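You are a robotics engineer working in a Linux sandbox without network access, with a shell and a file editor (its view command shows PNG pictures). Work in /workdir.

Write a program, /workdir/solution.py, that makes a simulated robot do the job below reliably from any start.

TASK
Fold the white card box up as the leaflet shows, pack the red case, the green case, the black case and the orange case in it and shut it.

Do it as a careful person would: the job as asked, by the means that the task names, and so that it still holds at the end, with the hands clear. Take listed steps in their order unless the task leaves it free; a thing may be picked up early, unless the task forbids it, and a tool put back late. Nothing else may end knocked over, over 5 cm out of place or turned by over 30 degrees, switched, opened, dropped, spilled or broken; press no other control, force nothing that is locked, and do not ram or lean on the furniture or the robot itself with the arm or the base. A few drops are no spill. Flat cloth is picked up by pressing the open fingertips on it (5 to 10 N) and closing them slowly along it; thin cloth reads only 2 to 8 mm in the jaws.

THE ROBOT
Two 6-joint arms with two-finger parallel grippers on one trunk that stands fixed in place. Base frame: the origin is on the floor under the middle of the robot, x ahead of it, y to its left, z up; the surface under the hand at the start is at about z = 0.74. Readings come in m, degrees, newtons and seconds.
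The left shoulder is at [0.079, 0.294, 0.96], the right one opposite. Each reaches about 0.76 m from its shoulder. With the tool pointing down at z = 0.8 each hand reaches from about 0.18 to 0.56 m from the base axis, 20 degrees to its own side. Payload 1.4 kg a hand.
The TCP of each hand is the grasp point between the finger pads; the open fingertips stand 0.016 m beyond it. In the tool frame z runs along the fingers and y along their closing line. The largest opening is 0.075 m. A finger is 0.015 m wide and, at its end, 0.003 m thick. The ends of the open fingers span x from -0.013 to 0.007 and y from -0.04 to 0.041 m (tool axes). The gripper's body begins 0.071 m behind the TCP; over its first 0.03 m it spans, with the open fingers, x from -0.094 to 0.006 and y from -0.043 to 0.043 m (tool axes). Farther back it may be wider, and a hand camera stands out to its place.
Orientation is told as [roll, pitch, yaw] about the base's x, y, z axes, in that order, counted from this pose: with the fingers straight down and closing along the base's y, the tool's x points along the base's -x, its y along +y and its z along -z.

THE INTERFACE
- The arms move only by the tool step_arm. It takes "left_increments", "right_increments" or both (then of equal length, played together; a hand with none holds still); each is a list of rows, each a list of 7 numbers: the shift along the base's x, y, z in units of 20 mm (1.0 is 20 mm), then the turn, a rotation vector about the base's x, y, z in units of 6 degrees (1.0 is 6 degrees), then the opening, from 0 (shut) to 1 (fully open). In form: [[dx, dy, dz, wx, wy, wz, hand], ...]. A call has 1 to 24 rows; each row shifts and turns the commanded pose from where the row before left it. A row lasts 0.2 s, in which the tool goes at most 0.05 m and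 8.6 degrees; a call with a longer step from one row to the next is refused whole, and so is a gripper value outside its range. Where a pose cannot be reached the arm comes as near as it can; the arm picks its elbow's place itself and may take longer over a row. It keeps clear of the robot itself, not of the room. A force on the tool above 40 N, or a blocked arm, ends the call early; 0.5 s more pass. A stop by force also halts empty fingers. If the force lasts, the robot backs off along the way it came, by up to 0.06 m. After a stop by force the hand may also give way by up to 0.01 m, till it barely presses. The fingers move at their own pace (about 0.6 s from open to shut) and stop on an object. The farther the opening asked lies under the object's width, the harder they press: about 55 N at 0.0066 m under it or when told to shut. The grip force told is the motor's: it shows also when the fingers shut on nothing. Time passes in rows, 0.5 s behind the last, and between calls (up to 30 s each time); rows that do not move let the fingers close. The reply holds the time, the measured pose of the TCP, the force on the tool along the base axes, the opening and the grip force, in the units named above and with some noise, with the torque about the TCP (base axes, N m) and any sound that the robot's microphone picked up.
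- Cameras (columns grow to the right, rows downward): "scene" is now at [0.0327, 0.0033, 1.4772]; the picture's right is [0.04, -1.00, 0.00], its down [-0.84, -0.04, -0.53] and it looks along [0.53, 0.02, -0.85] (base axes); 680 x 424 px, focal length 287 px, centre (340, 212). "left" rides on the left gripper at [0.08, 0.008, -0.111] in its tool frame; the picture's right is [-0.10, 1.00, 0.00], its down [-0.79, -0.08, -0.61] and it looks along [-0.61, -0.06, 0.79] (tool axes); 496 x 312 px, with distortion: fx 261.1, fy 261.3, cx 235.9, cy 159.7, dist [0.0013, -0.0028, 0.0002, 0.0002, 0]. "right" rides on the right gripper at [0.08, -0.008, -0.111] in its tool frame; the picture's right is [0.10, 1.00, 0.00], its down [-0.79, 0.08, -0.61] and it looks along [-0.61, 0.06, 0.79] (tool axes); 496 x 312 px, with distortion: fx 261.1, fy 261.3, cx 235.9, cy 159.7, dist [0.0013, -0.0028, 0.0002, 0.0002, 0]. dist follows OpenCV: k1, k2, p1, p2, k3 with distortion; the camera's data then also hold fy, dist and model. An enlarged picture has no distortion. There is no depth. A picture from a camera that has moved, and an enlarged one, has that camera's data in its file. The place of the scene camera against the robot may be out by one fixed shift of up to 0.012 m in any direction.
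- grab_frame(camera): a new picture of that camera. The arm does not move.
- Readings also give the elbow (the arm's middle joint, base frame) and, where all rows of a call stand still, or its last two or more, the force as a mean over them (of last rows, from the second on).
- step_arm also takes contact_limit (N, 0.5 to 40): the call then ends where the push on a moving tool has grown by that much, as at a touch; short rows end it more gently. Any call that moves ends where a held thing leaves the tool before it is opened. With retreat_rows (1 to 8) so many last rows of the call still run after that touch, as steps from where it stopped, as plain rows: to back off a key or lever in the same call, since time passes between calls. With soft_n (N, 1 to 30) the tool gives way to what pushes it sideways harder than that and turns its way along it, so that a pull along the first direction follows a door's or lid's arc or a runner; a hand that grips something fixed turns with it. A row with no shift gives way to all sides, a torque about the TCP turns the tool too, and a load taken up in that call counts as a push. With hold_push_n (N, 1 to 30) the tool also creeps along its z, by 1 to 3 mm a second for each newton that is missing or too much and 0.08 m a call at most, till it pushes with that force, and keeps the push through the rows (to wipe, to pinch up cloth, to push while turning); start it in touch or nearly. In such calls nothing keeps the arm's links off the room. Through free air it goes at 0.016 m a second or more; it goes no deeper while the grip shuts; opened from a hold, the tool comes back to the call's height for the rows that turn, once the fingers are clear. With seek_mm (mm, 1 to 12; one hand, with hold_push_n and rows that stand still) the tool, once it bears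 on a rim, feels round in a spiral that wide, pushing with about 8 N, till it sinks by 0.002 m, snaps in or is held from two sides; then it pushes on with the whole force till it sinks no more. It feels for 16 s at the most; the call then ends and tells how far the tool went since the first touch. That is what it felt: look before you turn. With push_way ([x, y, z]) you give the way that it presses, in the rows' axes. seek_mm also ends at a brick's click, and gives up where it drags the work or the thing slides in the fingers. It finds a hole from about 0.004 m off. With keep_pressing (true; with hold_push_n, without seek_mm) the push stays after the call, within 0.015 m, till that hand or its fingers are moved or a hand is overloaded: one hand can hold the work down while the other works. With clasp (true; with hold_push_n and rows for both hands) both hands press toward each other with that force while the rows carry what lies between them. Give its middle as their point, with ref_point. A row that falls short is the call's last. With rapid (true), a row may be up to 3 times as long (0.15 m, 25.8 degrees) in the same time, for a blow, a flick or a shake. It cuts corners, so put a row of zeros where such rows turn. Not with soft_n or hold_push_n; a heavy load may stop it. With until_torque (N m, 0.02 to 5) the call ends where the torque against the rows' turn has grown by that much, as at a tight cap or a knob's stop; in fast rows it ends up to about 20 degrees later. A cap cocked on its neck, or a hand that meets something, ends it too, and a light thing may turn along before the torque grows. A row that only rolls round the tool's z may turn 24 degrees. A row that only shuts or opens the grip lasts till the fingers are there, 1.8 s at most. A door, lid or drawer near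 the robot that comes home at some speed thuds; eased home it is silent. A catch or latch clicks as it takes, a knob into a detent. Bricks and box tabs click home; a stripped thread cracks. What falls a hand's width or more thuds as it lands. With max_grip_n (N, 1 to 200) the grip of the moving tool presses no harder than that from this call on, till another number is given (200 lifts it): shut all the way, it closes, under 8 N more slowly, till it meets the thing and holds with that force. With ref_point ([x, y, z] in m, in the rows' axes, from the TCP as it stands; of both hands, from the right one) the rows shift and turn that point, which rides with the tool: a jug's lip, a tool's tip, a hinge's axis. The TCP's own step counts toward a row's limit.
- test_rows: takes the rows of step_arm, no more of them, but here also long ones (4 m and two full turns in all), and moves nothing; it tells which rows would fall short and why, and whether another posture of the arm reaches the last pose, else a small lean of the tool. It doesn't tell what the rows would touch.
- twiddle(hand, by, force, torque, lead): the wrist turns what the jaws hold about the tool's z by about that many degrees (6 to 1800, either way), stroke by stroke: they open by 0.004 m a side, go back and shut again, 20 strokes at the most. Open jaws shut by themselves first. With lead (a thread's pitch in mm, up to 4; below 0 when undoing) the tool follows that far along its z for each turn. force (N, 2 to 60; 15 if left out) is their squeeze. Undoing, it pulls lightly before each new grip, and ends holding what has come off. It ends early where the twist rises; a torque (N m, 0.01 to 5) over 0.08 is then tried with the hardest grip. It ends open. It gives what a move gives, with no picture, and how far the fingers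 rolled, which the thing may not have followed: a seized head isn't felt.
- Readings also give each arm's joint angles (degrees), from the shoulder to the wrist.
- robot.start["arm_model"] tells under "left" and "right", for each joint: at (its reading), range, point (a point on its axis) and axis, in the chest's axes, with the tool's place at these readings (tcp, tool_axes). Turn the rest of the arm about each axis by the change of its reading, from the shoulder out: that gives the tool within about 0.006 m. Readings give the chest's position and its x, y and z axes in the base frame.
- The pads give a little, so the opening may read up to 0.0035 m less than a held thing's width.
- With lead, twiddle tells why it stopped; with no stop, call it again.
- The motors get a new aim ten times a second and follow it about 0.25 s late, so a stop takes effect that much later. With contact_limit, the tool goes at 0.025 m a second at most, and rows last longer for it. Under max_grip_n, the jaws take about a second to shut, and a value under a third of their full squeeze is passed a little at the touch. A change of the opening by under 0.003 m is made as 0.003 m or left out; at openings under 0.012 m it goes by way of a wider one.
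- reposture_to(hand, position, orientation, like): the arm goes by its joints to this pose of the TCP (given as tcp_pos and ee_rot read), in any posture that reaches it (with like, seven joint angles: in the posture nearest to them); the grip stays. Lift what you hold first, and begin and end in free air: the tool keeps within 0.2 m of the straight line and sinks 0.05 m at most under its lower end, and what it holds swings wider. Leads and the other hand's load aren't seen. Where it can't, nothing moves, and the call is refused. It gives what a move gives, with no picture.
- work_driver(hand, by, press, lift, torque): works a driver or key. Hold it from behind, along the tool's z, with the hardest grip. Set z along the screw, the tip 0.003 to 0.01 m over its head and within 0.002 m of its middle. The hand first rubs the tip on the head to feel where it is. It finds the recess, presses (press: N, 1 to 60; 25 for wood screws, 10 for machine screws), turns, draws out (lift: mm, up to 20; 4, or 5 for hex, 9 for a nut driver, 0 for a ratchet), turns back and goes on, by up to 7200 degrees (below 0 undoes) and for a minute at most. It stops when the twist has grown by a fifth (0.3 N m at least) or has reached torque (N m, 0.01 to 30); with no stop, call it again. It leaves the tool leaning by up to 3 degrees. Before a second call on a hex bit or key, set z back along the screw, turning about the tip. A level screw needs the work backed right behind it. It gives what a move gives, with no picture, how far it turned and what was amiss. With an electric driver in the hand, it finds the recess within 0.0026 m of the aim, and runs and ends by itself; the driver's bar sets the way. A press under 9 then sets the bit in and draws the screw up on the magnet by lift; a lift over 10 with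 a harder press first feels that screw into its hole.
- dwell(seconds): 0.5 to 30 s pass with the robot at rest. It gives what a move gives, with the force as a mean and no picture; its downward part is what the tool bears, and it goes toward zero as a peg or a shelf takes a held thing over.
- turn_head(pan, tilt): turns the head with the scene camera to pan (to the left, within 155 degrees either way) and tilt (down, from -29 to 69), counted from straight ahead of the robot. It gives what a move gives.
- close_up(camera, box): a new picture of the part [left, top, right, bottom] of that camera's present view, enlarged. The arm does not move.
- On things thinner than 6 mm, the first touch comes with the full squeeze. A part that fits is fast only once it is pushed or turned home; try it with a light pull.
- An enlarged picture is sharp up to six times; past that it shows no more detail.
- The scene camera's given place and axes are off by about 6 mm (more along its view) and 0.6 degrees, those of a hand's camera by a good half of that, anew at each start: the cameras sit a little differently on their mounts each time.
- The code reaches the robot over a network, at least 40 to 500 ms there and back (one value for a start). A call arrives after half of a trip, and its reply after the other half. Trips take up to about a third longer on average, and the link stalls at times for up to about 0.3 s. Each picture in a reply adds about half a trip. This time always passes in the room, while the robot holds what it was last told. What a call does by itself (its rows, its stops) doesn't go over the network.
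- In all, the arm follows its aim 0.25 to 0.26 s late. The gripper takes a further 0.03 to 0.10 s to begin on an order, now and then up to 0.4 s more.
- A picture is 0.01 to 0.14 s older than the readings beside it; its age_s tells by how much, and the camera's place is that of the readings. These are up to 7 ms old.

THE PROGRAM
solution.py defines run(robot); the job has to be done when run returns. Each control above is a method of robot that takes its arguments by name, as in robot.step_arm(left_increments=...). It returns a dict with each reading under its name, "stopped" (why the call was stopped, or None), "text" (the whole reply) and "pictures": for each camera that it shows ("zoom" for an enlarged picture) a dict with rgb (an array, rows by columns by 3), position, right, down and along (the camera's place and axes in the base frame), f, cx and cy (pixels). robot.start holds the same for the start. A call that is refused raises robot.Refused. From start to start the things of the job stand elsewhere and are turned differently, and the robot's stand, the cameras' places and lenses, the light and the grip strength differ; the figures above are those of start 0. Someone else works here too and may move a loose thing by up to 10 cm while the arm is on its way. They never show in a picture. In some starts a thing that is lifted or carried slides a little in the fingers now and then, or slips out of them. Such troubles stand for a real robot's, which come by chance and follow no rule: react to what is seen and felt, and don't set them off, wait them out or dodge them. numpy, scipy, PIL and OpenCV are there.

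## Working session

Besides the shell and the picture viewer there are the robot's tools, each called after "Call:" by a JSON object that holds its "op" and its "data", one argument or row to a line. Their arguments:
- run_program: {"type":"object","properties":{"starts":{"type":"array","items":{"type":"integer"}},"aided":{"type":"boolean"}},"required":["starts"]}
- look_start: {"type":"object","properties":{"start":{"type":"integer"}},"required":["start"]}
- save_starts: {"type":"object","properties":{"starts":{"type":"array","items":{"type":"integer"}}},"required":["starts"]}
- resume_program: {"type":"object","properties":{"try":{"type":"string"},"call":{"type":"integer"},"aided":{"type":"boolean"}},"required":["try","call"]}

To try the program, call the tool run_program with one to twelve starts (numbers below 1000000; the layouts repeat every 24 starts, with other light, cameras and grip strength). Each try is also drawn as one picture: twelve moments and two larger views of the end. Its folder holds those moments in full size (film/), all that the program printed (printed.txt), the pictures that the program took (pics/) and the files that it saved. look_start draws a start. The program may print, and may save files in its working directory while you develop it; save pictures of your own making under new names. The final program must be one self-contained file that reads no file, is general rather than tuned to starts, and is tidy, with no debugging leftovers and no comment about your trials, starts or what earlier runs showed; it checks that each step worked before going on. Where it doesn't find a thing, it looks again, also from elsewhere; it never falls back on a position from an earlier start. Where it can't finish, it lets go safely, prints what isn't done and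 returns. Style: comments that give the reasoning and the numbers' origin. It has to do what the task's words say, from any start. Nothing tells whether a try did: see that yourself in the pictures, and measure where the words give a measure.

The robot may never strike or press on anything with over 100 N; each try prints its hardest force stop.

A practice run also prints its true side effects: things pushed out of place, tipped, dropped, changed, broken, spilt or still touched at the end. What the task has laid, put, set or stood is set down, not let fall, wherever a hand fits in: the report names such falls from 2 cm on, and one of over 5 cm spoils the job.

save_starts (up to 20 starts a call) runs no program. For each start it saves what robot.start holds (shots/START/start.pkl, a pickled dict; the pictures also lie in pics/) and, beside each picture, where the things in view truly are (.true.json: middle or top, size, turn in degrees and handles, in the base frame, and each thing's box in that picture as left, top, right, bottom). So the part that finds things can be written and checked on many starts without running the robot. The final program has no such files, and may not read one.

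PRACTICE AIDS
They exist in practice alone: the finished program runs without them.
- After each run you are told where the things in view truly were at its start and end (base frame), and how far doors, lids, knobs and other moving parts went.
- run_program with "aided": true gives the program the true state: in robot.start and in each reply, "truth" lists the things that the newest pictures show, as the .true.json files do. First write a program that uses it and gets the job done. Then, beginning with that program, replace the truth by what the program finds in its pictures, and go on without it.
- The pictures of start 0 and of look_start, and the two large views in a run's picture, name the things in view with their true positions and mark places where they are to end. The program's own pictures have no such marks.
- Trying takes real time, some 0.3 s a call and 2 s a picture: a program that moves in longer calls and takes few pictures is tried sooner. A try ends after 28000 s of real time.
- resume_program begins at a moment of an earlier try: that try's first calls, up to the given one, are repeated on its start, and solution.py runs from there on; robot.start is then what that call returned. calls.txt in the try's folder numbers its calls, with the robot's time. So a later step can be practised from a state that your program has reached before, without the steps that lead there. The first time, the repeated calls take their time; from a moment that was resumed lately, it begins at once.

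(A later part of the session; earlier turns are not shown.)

```bash
cd /workdir && cat src/i_ears.py src/k_wall.py src/l_lid.py
```

```text
# ---------------------------------------------------------------- the ears

class Gate:
    """The two fingers astride a side wall: the inner one sweeps the ear in, the outer one backs the wall."""

    # mm beyond the ear's crease and inward from the wall, opening, outward lean, push along and across
    SWEEP = [(40, -26, 20, 17, 0, 0), (40, 0, 20, 17, 0, 0.8), (33, 18, 24, 17, -0.6, 0.7), (20, 27, 55, 10, -1.2, 0),
             (2, 27, 60, 4, -1.4, -0.5), (-11, 26, 60, 3, -1.4, -0.6), (-12, 25, 28, 3, -1.4, 0), (-28, 25, 28, 3, -2.3, 0)]
    PINCH = [(-28, 1.5, 0, 3, -1, 0)]
    BACK = [(-28, 25, 28, 3, 0, 0), (-12, 25, 28, 3, 0, 0), (-4, 28, 55, 3, 0, 0), (12, 28, 55, 3, 0, 0)]

    def __init__(self, name, hand, flip, pitch):
        self.name, self.hand, self.flip, self.pitch = name, hand, flip, pitch
        self.end, self.side = np.sign(PANELS[name][1][:2])

    def axes(self, beyond):
        """The tool's axes, and how far the finger's leading edge stands before its middle at the ear's top."""
        pitch = self.pitch * np.interp(beyond, [15, 40], [1, 0.4 if self.pitch > 15 else 1])
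        R = rot_y(rad(self.end * pitch)) @ from_angles(0, 0, 90 - 90 * self.flip)
        rim = np.array([[6, 0, 0], [6, 0, -17], [-6, 0, 0], [-23, 0, -17]]) @ R.T
        return R, (-self.end * rim[:, 0]).max()

    def ways(self, box, table):
        """Waypoints by the inner finger's leading edge, its tip 22 mm above the table."""
        out = []
        for beyond, inward, gap, lean, along, across in table:
            R, lead = self.axes(beyond)
            R = rot_x(rad(-self.side * lean)) @ R
            point = np.array([self.end * (58.5 + beyond + lead), self.side * (86.5 - inward), 22])
            middle = (point + gap / 2 * self.side * R[:, 1] * np.sign(R[1, 1])) / 1000
            out.append(Way(box(middle), box.R @ R, gap / 1000, box.R @ [self.end * along, -self.side * across, 0]))
        return out


class Ears(Folder):
    """An ear is pinched flat against its side wall, and springs back to a right angle."""

    def plan_ear(self, name):
        points, tools = self.obstacles(family(PANELS[name][0])), []
        away = -np.sign(PANELS[name][1][1])
        for hand, flip, pitch in product(HANDS, (1, -1), (-20, -10, 0, 10, 20, 30)):
            gate = Gate(name, hand, flip, pitch)
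            # An ear that is half folded already is met on its way.
            work = gate.ways(self.box, Gate.SWEEP[3 if self.angles[name] > 62 else 0:])
            margin = min(self.room(hand, work[:-3] + work[-1:], points), 0.006)
            tools.append((0.02 + margin - 5e-4 * gate.axes(0)[1] - 5e-5 * abs(pitch) if margin > 0 else 0, gate, work))
        return self.team_up(tools, lambda hand: self.holds(hand, [(0, 0.04 * away), (0, 0.02 * away)], 16))

    def fold_ear(self, plan):
        gate, hand = plan.tool, plan.tool.hand
        self.take_hold(plan)
        self.move({hand: [plan.work[0].moved(0, 0, 0)] + plan.work[1:]}, step=0.006)
        self.peek(gate.name)  #dev
        self.move({hand: gate.ways(self.box, Gate.PINCH)}, step=0.003, rest=2, max_grip_n=15)
        self.peek(gate.name)  #dev
        self.move({hand: gate.ways(self.box, Gate.BACK)}, step=0.004)
        self.let_go(other(hand))


# ---------------------------------------------------------------- the front wall

class Roller(Ears):
    """The front wall is kinked at its top, rolled over the ears, and pressed till its tabs click."""

    def kink(self, plan):
        """Stand the wall up, pinch it just above its top crease, and lay it back with that part kept upright."""
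        crease, hand = plan.tool, plan.tool.hand

        def held(wall, tilt, gap=0.0, push=(0, 0)):
            return crease.at(0.046 * np.cos(rad(wall)) + gap / 2, 0.046 * np.sin(rad(wall)) + CARD / 2, push, tilt, gap)

        self.take_hold(plan)
        start = self.loosen(crease)
        depth = min(crease.length * np.sin(rad(start)), 0.016)
        self.reach_edge(crease, start, depth)
        self.move({hand: [crease.edge(angle, max(depth, deeper), crease.lift * np.interp(angle, [10, 60], [1.8, 0.3]))
                          for angle, deeper in zip(np.linspace(start, 78, 6), np.linspace(depth, 0.012, 6))]}, step=0.004)
        self.trace(crease); self.peek('front wall')  #dev
        self.move({hand: [held(78, 9, 0.02, (-1, 0)), held(78, 9, 0.02, (-1, 0)), held(78, 9)]}, step=0.006, max_grip_n=30, rest=3)
        self.trace(crease); self.peek('front wall')  #dev
        if self.arm[hand].gap < 0.001:
            raise Trouble("the fingers missed the front wall")
        self.move({hand: [held(55, -5), held(30, -12), held(8, -17, 0, (0, -2))]}, step=0.004, spin=3.0, rest=1)
        self.trace(crease); self.peek('front wall')  #dev
        self.move({hand: [held(20, -10), held(33, 0)]}, step=0.004, spin=3.0)
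        self.move({hand: held(33, 0, 0.03)}, rest=2)
        self.move({hand: self.arm[hand].goal.moved(0, 0, 0.06)})
        self.let_go(other(hand))

    def plan_roll(self, name):
        spots, force, _ = fold_recipe(name)
        points, tools = self.obstacles(family(name) + family("left side") + family("right side")), []
        for hand, flip, lean in product(HANDS, (1, -1), (0, 12, -12)):
            roll = Roll(self.box, name, hand, flip, lean)
            work = roll.ways(Roll.OVER)[::2]
            margin = min(self.room(hand, work + roll.ways(Roll.HOME)[-1:], points), 0.012)
            if margin > 0 and all(max((score for score, _ in options), default=0) > 0 for options in self.helps(roll)):
                tools.append((margin * (1 - abs(lean) / 60), roll, work))
        return self.team_up(tools, lambda hand: self.holds(hand, spots, force))

    def roll(self, plan):
        """The outer finger stands the wall up, then the inner one rolls its upper part down over the ears."""
        roll, hand, helper = plan.tool, plan.tool.hand, other(plan.tool.hand)
        *sides, top = self.helps(roll)
        self.take_hold(plan)
        self.move({hand: roll.ways(Roll.OVER)}, step=0.005)
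        self.trace(roll); self.peek('front wall')  #dev
        self.angles.update(Roll.HALF_WAY)
        self.let_go(helper)
        for options in sides:
            ways = self.reach(helper, options)
            self.move({helper: ways[1]}, step=0.005, rest=1)
            self.move({helper: ways[0]}, step=0.006)
            self.trace(roll); self.peek('front wall')  #dev
        self.park([helper])
        self.move({hand: roll.ways(Roll.UPRIGHT)}, step=0.003, max_grip_n=200)
        self.trace(roll); self.peek('front wall')  #dev
        for _ in range(3):
            self.move({hand: roll.ways(Roll.HOME)}, step=0.004)
            self.trace(roll); self.peek('front wall')  #dev
            self.move({hand: roll.ways(Roll.PINCH)}, rest=4, step=0.005)
            self.trace(roll); self.peek('front wall')  #dev
            if roll.finger(self.arm[hand])[1] < 0.012:
                break
        else:
            raise Trouble("the inner wall doesn't go down")
        self.angles.update(LOCKED)
        # The wall is 9 mm thick: the grip eases to about 10 N so that the inner wall can sink.
        self.move({hand: Way(gap=0.0075, push=(0, 0, -2))}, rest=2)
        self.move({helper: self.reach(helper, top)[1]}, step=0.005)
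        for force in (10, 16, 21, 25, 28, 31):
            self.move({helper: Way(push=(0, 0, -force))}, rest=2)
            log('   press', force, self.box.local(self.arm[helper].pose()[0]) * 1000, 'click' in self.reply['text']); self.peek('front wall')  #dev
            if "click" in self.reply["text"]:
                break
        self.move({hand: Way(gap=0.03)}, rest=3)
        self.let_go(helper)
        self.move({hand: Way(gap=GAP)}, rest=1)

    def helps(self, roll):
        """Options (score, waypoints) for the other hand's three presses: on each side, then on the wall's top."""
        for name in SIDES:
            yield list(self.side_presses(other(roll.hand), name, self.balls(roll.hand, roll.ways(Roll.OVER)[-1])))
        yield list(self.top_presses(other(roll.hand), self.balls(roll.hand, *roll.ways(Roll.PINCH))))

    def side_presses(self, hand, name, there):
        """A side wall is pushed upright for a moment, so that its ear slips under the wall's top."""
        points = self.obstacles([name], Roll.HALF_WAY)
        for flip, lean, along in product((1, -1), range(-30, 31, 10), (0, 0.015, 0.03)):
            crease = Crease(self.box, name, hand, flip, lean, -np.sign(PANELS[name][1][1]) * along)
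            ways = [crease.at(0.026, 0.028, (0, 0), 5, 0.04), crease.at(0.001, 0.028, (-2.2, 0), 0, 0.03)]
            margin = min(self.room(hand, ways, points), 0.008)
            if margin > 0:
                yield 0.012 + min(margin, apart(self.balls(hand, *ways), there)) - 0.05 * along - 2e-5 * abs(lean), ways

    def top_presses(self, hand, there):
        """Shut fingers lean over the floor, with their sloping edge across the wall's top."""
        for v, yaw, pitch, roll in product((-0.07, -0.055, -0.04, 0.04, 0.055, 0.07), range(-30, 31, 15), (20, 28, 36), range(-20, 21, 10)):
            R = self.box.R @ from_angles(roll, pitch, yaw)
            way = Way(self.box(-0.055, v, 0.048) - R @ [-0.014, 0, -0.008], R, 0.0)
            margin = min(self.room(hand, [way]), 0.01)
            if margin > 0:
                margin += min(apart(self.balls(hand, way), there), 0.03)
                yield margin - 1e-4 * (abs(roll) + pitch) - 0.05 * abs(v), [way.moved(0, 0, 0.012), way]


class Roll(Crease):
    """The fingers astride the front wall."""

    # r and z (mm) of the inner fingertip, the hand's tilt, opening (mm), push outward and upward
    OVER = [(72, 50, 20, 44, 0, 0), (53, 53, 20, 44, -0.5, 0), (33, 61, 20, 44, -1.4, 0), (12, 65, 20, 44, -2, -1.2),
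            (-9, 61, 20, 44, -2, -3), (-23, 54, 20, 44, -1, -6)]
    UPRIGHT = [(-31, 51, 15, 33, -2, -6)]
    HOME = [(-30, 36, 8, 31, -0.5, -7.5), (-27, 25, 0, 30, 1, -6.5), (-31, 13, 0, 33, 0.5, -6), (-31, 3, 0, 33, 0, -4)]
    PINCH = [(-4, 3, 0, 0, 0, -2)]
    HALF_WAY = {"front wall": 78, "wall top": 66, "inner wall": 19}   # the wall's angles at the end of OVER

    def ways(self, table):
        return [self.at((r + gap * np.cos(rad(tilt))) / 1000, (z - gap * np.sin(rad(tilt))) / 1000, push, tilt, gap / 1000)
                for r, z, tilt, gap, *push in table]


# ---------------------------------------------------------------- the lid

LID, HEIGHT = 0.112, 0.0445     # the lid's length, and the height of its crease on the upright back wall


class Hinge(Crease):
    """The back wall and the lid as one chain, pushed by the fingers from behind."""

    TILT, REACH = 32, 0.06

    def __init__(self, box, hand, flip, lean):
        super().__init__(box, "back wall", hand, flip, lean)

    def at(self, r, z, push=(0, 0), gap=0.0):
        return super().at(r, z, push, self.TILT, gap)

    def on_flap(self, angle, flap, gap=0.0, lift=0.0, off=0.0):
        """The fingers astride the flap, 18 mm deep less off, with the back wall raised by angle.

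        The push is square to the lid: the back wall's crease then has the longer lever and
        yields, while the lid's own only flexes by some 9 degrees.
        """
        slopes = rad(np.cumsum([angle, min(angle, 9) * (lift > 0), flap]))
        r, z = np.array([np.cos(slopes), np.sin(slopes)]) @ [0.043, LID, 0.017 + off]
        way = Crease.at(self, r, z + CARD / 2, lift * np.array([-np.sin(slopes[1]), np.cos(slopes[1])]), 90 - deg(slopes[2]), 0.0)
        way.p, way.gap = self.site(r, self.along, z + CARD / 2), gap
        return way

    def on_lid(self, slope, gap=0.0):
        """The leading fingertip on the lid, slope degrees open; the other one trails by gap."""
        c, s = np.cos(rad(slope)), np.sin(rad(slope))
        r, z = -self.REACH * c + CARD / 2 * s, HEIGHT + self.REACH * s + CARD / 2 * c
        push = (-np.interp(slope, [24, 45, 90], [0.9, 1.4, 3.1]), -3 * min(2 * c, 1))
        return self.at(r + gap * np.cos(rad(self.TILT)), z - gap * np.sin(rad(self.TILT)), push, gap)

    def astride(self, slope, push=(0, 0)):
        """One fingertip on the lid and one behind the back wall."""
        gap = 0.066
        z = HEIGHT + CARD / 2 + (gap * np.cos(rad(self.TILT)) - CARD / 2) * np.tan(rad(slope))
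        return self.at(CARD / 2, z - gap * np.sin(rad(self.TILT)), np.add(push, (0, -3)), gap)


class Tuck(Crease):
    """The shut fingers on the flap's outer face, from the front."""

    def __init__(self, box, hand, flip, lean, rest):
        super().__init__(box, "front wall", hand, flip, lean)
        self.rest = rest

    def on_flap(self, slope, bend, off=0.0):
        """With the lid slope degrees open and the flap bent by bend; off is a distance from its face."""
        lever, c, s = 0.024, np.cos(rad(bend - slope)), np.sin(rad(bend - slope))
        r = LID * np.cos(rad(slope)) + lever * c + (CARD / 2 + off) * s - 0.123
        z = HEIGHT + LID * np.sin(rad(slope)) - lever * s + (CARD / 2 + off) * c
        force = 0.17 / lever * self.strain(bend)
        return self.at(r, z, (-force * s, -force * c), 35, 0.0)


class Closer(Roller):
    """One hand brings the lid over from behind; the other holds the box, then tucks the flap in."""

    def paddles(self, hand):
        """Holds with the end of the shut fingers' sloping edge on the top of the front wall."""
        for v, yaw, pitch, roll in product((-0.05, -0.025, 0, 0.025, 0.05), range(150, 211, 15), (28, 36), (-15, 0, 15)):
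            R = self.box.R @ from_angles(roll, pitch, yaw)
            way = Way(self.box(-0.051, v, 0.046) - R @ [-0.006, 0, 0], R, 0.0, self.box.R @ [3.5, 0, -24])
            yield min(self.room(hand, [way]) - 0.002, self.on_table(way.p)), 1e-4 * (abs(roll) + 0.3 * abs(yaw - 180)) + 0.2 * abs(v), way

    def tucks(self, hand):
        options = []
        for flip, lean in product((1, -1), (0, 12, -12)):
            tuck = Tuck(self.box, hand, flip, lean, self.angles["flap"])
            margin = min(self.room(hand, [tuck.on_flap(24, tuck.rest), tuck.on_flap(17, 100)]), 0.015)
            options.append((margin * (1 - abs(lean) / 60), tuck))
        return options

    def plan_lid(self, name):
        flap, tools = self.angles["flap"], []
        points = self.obstacles(PANELS.keys() - {"floor"})
        for hand, flip, lean in product(HANDS, (1, -1), (0, 12, -12)):
            hinge = Hinge(self.box, hand, flip, lean)
            work = [hinge.at(0.16, 0.05), hinge.on_lid(90), hinge.on_lid(40)]
            if self.angles["back wall"] < 18:
                work = [hinge.on_flap(0, flap, 0.024, 0, 0.03), hinge.on_flap(0, flap), hinge.on_flap(55, flap, 0, 1.3)] + work
            margin = min(self.room(hand, work + [hinge.astride(24, (-7, 0)), hinge.astride(0, (0, -6))], points), 0.015)
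            if margin > 0 and max(score for score, _ in self.tucks(other(hand))) > 0:
                tools.append((margin * (1 - abs(lean) / 60), hinge, work))
        return self.team_up(tools, self.paddles)

    def close_lid(self, plan):
        hinge, back, front = plan.tool, plan.tool.hand, other(plan.tool.hand)
        self.take_hold(plan)
        if self.angles["back wall"] < 18:
            self.lift_lid(hinge)
        self.move({back: [hinge.at(0.16, 0.05), hinge.at(0.12, 0.05, (-1, 0)), hinge.at(0.09, 0.055, (-1.8, 0)), hinge.at(0.062, 0.058, (-2.2, 0)),
                          hinge.at(0.045, 0.08, (-2.2, 0)), hinge.at(0.02, 0.098, (-2.2, 0))]}, step=0.008)
        self.trace(hinge); self.peek('back wall')  #dev
        self.move({back: [hinge.on_lid(s) for s in (90, 75, 60, 50, 40)] + [hinge.on_lid(40, GAP)]}, step=0.006)
        self.trace(hinge); self.peek('back wall')  #dev
        self.let_go(front)
        self.move({front: self.arm[front].goal.moved(self.box.R @ [-0.06, 0, 0.02])})
        self.move({back: [hinge.on_lid(24, GAP), hinge.astride(24, (-1, 0))]}, step=0.005)
        self.trace(hinge); self.peek('back wall')  #dev
        self.angles.update({"back wall": 90, "lid": 66})
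        self.tuck_in(hinge, *best_of(self.tucks(front)))
        self.let_go(back)

    def lift_lid(self, hinge):
        """Lift the lid by its flap, so that it stays high enough for the fingers to get under it."""
        hand, flap = hinge.hand, self.angles["flap"]
        self.move({hand: [hinge.on_flap(0, flap, 0.024, 0, 0.03), hinge.on_flap(0, flap, 0.024)]}, step=0.008)
        self.move({hand: Way(gap=0.0)}, rest=4, max_grip_n=15)
        self.trace(hinge); self.peek('back wall')  #dev
        if self.arm[hand].gap < 0.001:
            raise Trouble("the fingers missed the flap")
        self.move({hand: [hinge.on_flap(a, flap, 0, 1.3 * min(a / 12, 1)) for a in (4, 9, 16, 24, 34, 44, 55)]}, step=0.008, spin=3.0)
        self.trace(hinge); self.peek('back wall')  #dev
        self.move({hand: [hinge.on_flap(44, flap, 0, 0.8), hinge.on_flap(27, flap), hinge.on_flap(27, flap, 0.03)]}, step=0.008, spin=3.0, rest=1)
        self.move({hand: [hinge.on_flap(27, flap, 0.03, 0, 0.03), hinge.at(0.19, 0.11), hinge.at(0.16, 0.05)]})

    def tuck_in(self, hinge, tuck):
        """Bend the flap past square, so that its edge clears the front wall, and press the lid down."""
        back, front = hinge.hand, tuck.hand
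        outward, stiffen, bend = hinge.site.R[:, 0], [0.0], 101

        def backing(way, slope=24):
            """The hand behind the box answers the push on the flap, and keeps its place."""
            stiffen[0] -= 0.7 * SOFTEST * self.arm[back].miss() @ outward
            return {back: hinge.astride(slope, (stiffen[0] - max(way.push @ outward, 1), 0))}

        self.fly({front: tuck.on_flap(24, tuck.rest, 0.015)})
        self.crease = tuck  #dev
        self.follow(front, dense([tuck.on_flap(24, a) for a in np.linspace(tuck.rest, bend, 8)], 0.003), backing=backing)
        self.trace(hinge); self.peek('back wall')  #dev
        low = tuck.on_flap(17, bend)
        low.push = self.arm[front].goal.push + [0, 0, -1]
        behind = backing(low, 14)
        behind[back].push += [0, 0, -2]
        self.move({front: low, **behind}, step=0.003)
        self.trace(tuck); self.trace(hinge); self.peek('back wall')  #dev
        self.move({front: Way(), back: hinge.astride(11, (-1, -2))}, step=0.003)
        self.move({front: low.moved([0, 0, 0.015] - 0.03 * outward)})
        self.trace(hinge); self.peek('back wall')  #dev
        self.move({back: hinge.astride(0, (-1, -5))}, step=0.003)
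        self.trace(hinge); self.peek('back wall')  #dev

    def press_lid(self):
        """Press a lid home that stands only a little open."""
        options = [(margin - cost + 0.002, h, way) for h in HANDS for margin, cost, way in self.holds(h, [(-0.02, 0)], 10)]
        hand, way = best_of([(min(score, 0.01) - 0.01 * abs(way.R[2, :2]).sum(), h, way) for score, h, way in options])
        self.fly({hand: way.moved(0, 0, 0.09)})
        self.check_box()
        self.move({hand: Way(way.p + [0, 0, HEIGHT - CARD / 2], push=way.push)}, step=0.004, rest=1)
        self.let_go(hand)
```

```bash
cd /workdir && cat src/m_carry.py
```

```text
# ---------------------------------------------------------------- moving the box and the cases

# Places for the cases in the box frame: clear of the flap, which comes down behind the front wall.
SLOTS = list(product((0.025, -0.018), (0.03, -0.03)))
CASE_RIM = np.insert(rim_points(CASE_CORNERS[[0, 2, 6, 4], :2], 0.006, 0.004, 0)[0], 2, CASE_HEIGHT, axis=1)


def riding(frame, grip, lift=0.0, gap=None):
    """The waypoint of a grip that is given in a frame."""
    return Way(frame(grip.p) + [0, 0, lift], frame.R @ grip.R, grip.gap if gap is None else gap, grip.push)


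def footprint(angles):
    """Points on the edges of the box's panels and within them, in the box frame."""
    return np.vstack([folded(name, np.vstack([points, (points + points.mean(0)) / 2]), angles) for name, points in EDGES.items()])


def distances(places, points):
    """How far each place is from the nearest of the points, seen from above."""
    return KDTree(points[:, :2]).query(np.atleast_2d(places)[:, :2])[0] if len(points) else np.ones(len(np.atleast_2d(places)))


class Carrier(Closer):
    """Slides the box to where the hands can work on it, and carries the cases."""

    def clearance(self, place):
        """How far the box would be from other things and from the robot's plate, and its floor from tipping off the table."""
        points = place(extent(self.angles))
        return min(self.around.clearance(points).min(), points[:, 0].min() - 0.15, place.x - self.around.front - 0.03)

    def box_grips(self):
        """Grips (cost, wall, waypoint in the box frame): 22 mm deep on a standing side, or else
        with the open fingertips pressed on the floor, where they hold better than the table does."""
        standing = [name for name in SIDES if self.angles[name] > 55]
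        for name, upright, yaw, pitch in product(standing, (False, True), (0, 180), (0, 15, -15, -30)):
            s, lean = np.sign(PANELS[name][1][1]), 0 if upright else 90 - self.angles[name]
            point = (0, s * (0.0865 + 0.02 * np.sin(rad(lean))), 0.021)
            yield 1e-4 * abs(pitch) + 0.002 * upright, name, Way(point, rot_x(rad(-s * lean)) @ from_angles(0, pitch, yaw), 0.045)
        for yaw, pitch in product(range(0, 360, 45), (0, -20)) if not standing else ():
            yield 1e-4 * abs(pitch), "floor", tool_at(np.array([0, 0, CARD]), from_angles(0, pitch, yaw), 0.07, push=(0, 0, -12))

    def plan_carry(self, target):
        """Hand, grip and places on the way to target; only a part of the way, if no grip lasts for all of it."""
        least, options = min(0.01, self.clearance(self.box) - 0.003), []
        grips = [(min(self.room(h, [riding(self.box, grip.moved(-back * grip.R[:, 2])) for back in (0, 0.03)], self.obstacles([wall])), 0.012), cost, h, grip)
                 for cost, wall, grip in self.box_grips() for h in HANDS]
        for lead in (1, 2, 0.5):
            path = [self.box.toward(target, t ** (1 / lead), t ** lead) for t in np.linspace(0, 1, 13)]
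            if min(map(self.clearance, path)) > least:
                for margin, cost, hand, grip in grips:
                    count = 0
                    while count < len(path) and (left := min(margin, self.room(hand, [riding(path[count], grip)], self.around.points))) > 0:
                        margin, count = left, count + 1
                    options.append((count - 5.5 + margin - cost - 0.001 * (lead != 1), hand, grip, path[:count]))
        return best_of(options)

    def carry(self, hand, grip, path):
        self.fly({hand: riding(self.box, grip.moved(-0.03 * grip.R[:, 2]))})
        self.settle([hand])
        self.check_box()
        self.move({hand: riding(self.box, grip).moved(0, 0, 0)}, step=0.008)
        if grip.push.any():
            self.move({hand: [riding(place, grip) for place in path]}, step=0.006, spin=2.0)
            self.let_go(hand)
        else:
            self.move({hand: Way(gap=0.0)}, rest=4, max_grip_n=20)
            if self.arm[hand].gap < 0.001:
                raise Trouble("the fingers missed the side wall")
            ways = [riding(place, grip, 0.004, 0.0) for place in path] + [riding(path[-1], grip, 0, 0.0)]
            self.move({hand: ways}, step=0.01, spin=3.0, carrying=True)
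            self.move({hand: Way(gap=grip.gap)}, rest=2)
        self.note_box(path[-1])

    def note_box(self, place):
        """The box has a new place, and the packed cases have gone along with it."""
        for name in filter(self.packed, SHARES):
            case = self.cases[name]
            self.cases[name] = Frame(*place(self.box.local(case.origin))[:2], case.yaw + place.yaw - self.box.yaw, CARD)
        self.box = place

    def packed(self, name):
        if name not in self.cases:
            return False
        u, v, _ = self.box.local(self.cases[name](CASE_CORNERS)).T
        return u.min() > -0.047 and u.max() < 0.057 and abs(v).max() < 0.076

    def case_points(self, leave):
        return np.vstack([NOTHING] + [case(CASE_RIM) for name, case in self.cases.items() if name != leave])

    def plan_case(self, name, places, yaws):
        """Hand, grip and last waypoint that bring a case to one of the places (cost, point), turned to one of the yaws."""
        points, grips, options = np.vstack([self.obstacles(), self.case_points(name)]), [], []
        # The fingers turn a case square to themselves, so they may stand askew by 20 degrees.
        for hand, quarter, skew, pitch in product(HANDS, range(0, 360, 90), (0, 20, -20), (0, -15, -30, -42, 15)):
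            grip = Way((0, 0, 0.007), from_angles(0, pitch, quarter + skew), 0.07 if skew else 0.06)
            margin = min(self.room(hand, [riding(self.cases[name], grip, lift) for lift in (0, 0.02)], points), 0.01)
            if margin > 0:
                grips.append((margin - 1e-4 * abs(pitch) - 2e-4 * abs(skew), hand, pitch, grip))
        for hand, pitch in {grip[1:3] for grip in grips}:
            score, _, _, grip = max((g for g in grips if g[1:3] == (hand, pitch)), key=lambda g: g[0])
            for (cost, point), yaw in product(places, yaws):
                end = Way(point + grip.p, from_angles(0, pitch, yaw), 0.05)
                margin = min(self.room(hand, [end, end.moved(0, 0, 0.04)], points), 0.008)
                if margin > 0:
                    spin = np.linalg.norm(turn_vector(end.R @ riding(self.cases[name], grip).R.T))
                    options.append((1 + score + margin - cost - 0.001 * spin, hand, grip, end))
        return best_of(options)

    def move_case(self, name, hand, grip, end):
        """Carry a case no higher than it takes to clear what lies on the way."""
        arm, case = self.arm[hand], self.cases.pop(name)
        self.fly({hand: self.drawn_in(hand, riding(case, grip, 0.06))})
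        seen = fit_case(self.look(hand), name, case) or fit_case(self.look_at(case(2 * CASE_CORNERS)), name, case)
        log('   seen', name, case, seen)  #dev
        if seen is None or abs(wrap(seen.yaw - case.yaw, np.pi / 2)) > 0.2 or np.linalg.norm(seen.origin - case.origin) > 0.015:
            raise Moved(f"the {name} case has been moved")
        start = riding(Frame(seen.x, seen.y, case.yaw + wrap(seen.yaw - case.yaw, np.pi / 2), case.base), grip)
        self.move({hand: start.moved(0, 0, 0.02)})
        self.settle([hand])
        self.move({hand: start}, step=0.008)
        self.move({hand: Way(gap=0.0)}, rest=4, max_grip_n=15)
        if abs(arm.gap - CASE) > 0.006:
            self.move({hand: start}, rest=2)
            raise Trouble(f"the fingers missed the {name} case")
        points = np.vstack([self.obstacles(), self.case_points(name)])
        ways = dense([Way(w.p, w.R, 0.0) for w in [start] + self.swing(hand, start, end)], 0.015)
        for way in ways:
            near = points[np.linalg.norm(points[:, :2] - way.p[:2], axis=1) < 0.055]
            way.p[2] = near[:, 2].max(initial=TABLE + 0.005) + 0.018
        self.move({hand: [self.drawn_in(hand, way) for way in ways]}, step=0.018, carrying=True)
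        self.settle([hand])
        self.move({hand: [Way(end.p), Way(push=(0, 0, -2))]}, step=0.006, carrying=True)
        self.move({hand: end}, rest=2)
        self.move({hand: end.moved(0, 0, 0.03)})
        self.cases[name] = Frame(*end.p[:2], np.arctan2(end.R[1, 1], end.R[0, 1]), end.p[2] - grip.p[2] - TABLE)

    def pack(self, name):
        others = np.array([case.origin for other_name, case in self.cases.items() if other_name != name]).reshape(-1, 3)
        points = [self.box(u, v, CARD) for u, v in SLOTS]
        free = [(0.01 * np.linalg.norm(p - self.cases[name].origin), p) for p in points if distances(p, others)[0] > 0.036]
        try:
            plan = self.plan_case(name, free, deg(self.box.yaw) + np.array([0, 180]))
        except Trouble:
            self.set_aside(name, NOTHING, NOTHING)
        else:
            self.move_case(name, *plan)

    def set_aside(self, name, busy, later):
        """Put a case down within easy reach, clear of the busy points and if possible of those needed later."""
        grid = np.array(list(product(np.arange(self.around.front + 0.04, 0.66, 0.015), np.arange(-0.45, 0.45, 0.015), [TABLE])))
        busy = np.vstack([busy, self.box(footprint(self.angles))])
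        clear = np.min([self.around.clearance(grid), distances(grid, busy) - 0.015, distances(grid, self.case_points(name))], axis=0)
        reach = np.hypot(grid[:, 0] - 0.06, abs(grid[:, 1]) - 0.3)
        cost = (0.05 * np.linalg.norm(grid - self.cases[name].origin, axis=1) + 0.4 * np.maximum(abs(reach - 0.36) - 0.1, 0)
                - 0.6 * np.minimum(clear, 0.06) - 0.5 * np.minimum(distances(grid, later), 0.065))
        order = [i for i in np.argsort(cost) if clear[i] > 0.04]
        for first in range(0, min(len(order), 240), 24):
            try:
                plan = self.plan_case(name, [(cost[i], grid[i]) for i in order[first:first + 24:3]], range(0, 360, 45))
            except Trouble:
                continue
            log('  aside', name, plan[0], plan[2].p)  #dev
            return self.move_case(name, *plan)
        self.draw_near(name)

    def draw_near(self, name):
        """A case that can't be gripped where it lies is drawn nearer, with the fingertips pressed on its top."""
        case, options = self.cases.pop(name), {h: [] for h in HANDS}
        points = np.vstack([self.obstacles(), self.case_points(name)])
        taken = np.vstack([points, self.box(footprint(self.angles))])
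        for hand, pitch, roll, veer in product(HANDS, (0, 25, 45, 55, 62), (0, 60, -60, 75, -75, 90, -90), (0, 35, -35, 70, -70)):
            facing = rot_z(np.arctan2(case.y - 0.3 * SIDE[hand], case.x - 0.06))
            R, pull = facing @ from_angles(0, -pitch, 0) @ rot_z(rad(roll)), facing @ rot_z(rad(veer)) @ [-1, 0, 0]
            way = tool_at(case(0, 0, CASE_HEIGHT) + 0.004 * pull, R, push=(0, 0, -5))
            ways = [way.moved(0, 0, 0.015), way, Way(way.p + 0.07 * pull, R, 0.0, way.push + 1.5 * pull)]
            track = case.origin + np.outer([0.035, 0.07], pull)
            margin = min(self.room(hand, ways, points), distances(track, taken).min() - 0.03, self.on_table(track[1]) - 0.02, 0.01)
            options[hand].append((margin * (1 - (pitch + abs(roll) / 3 + abs(veer)) / 400), ways))
        hand = max(HANDS, key=lambda h: max(score for score, _ in options[h]))
        ways = self.reach(hand, options[hand])
        self.settle([hand])
        self.move({hand: ways[1:]}, step=0.005)
        self.let_go(hand)
```

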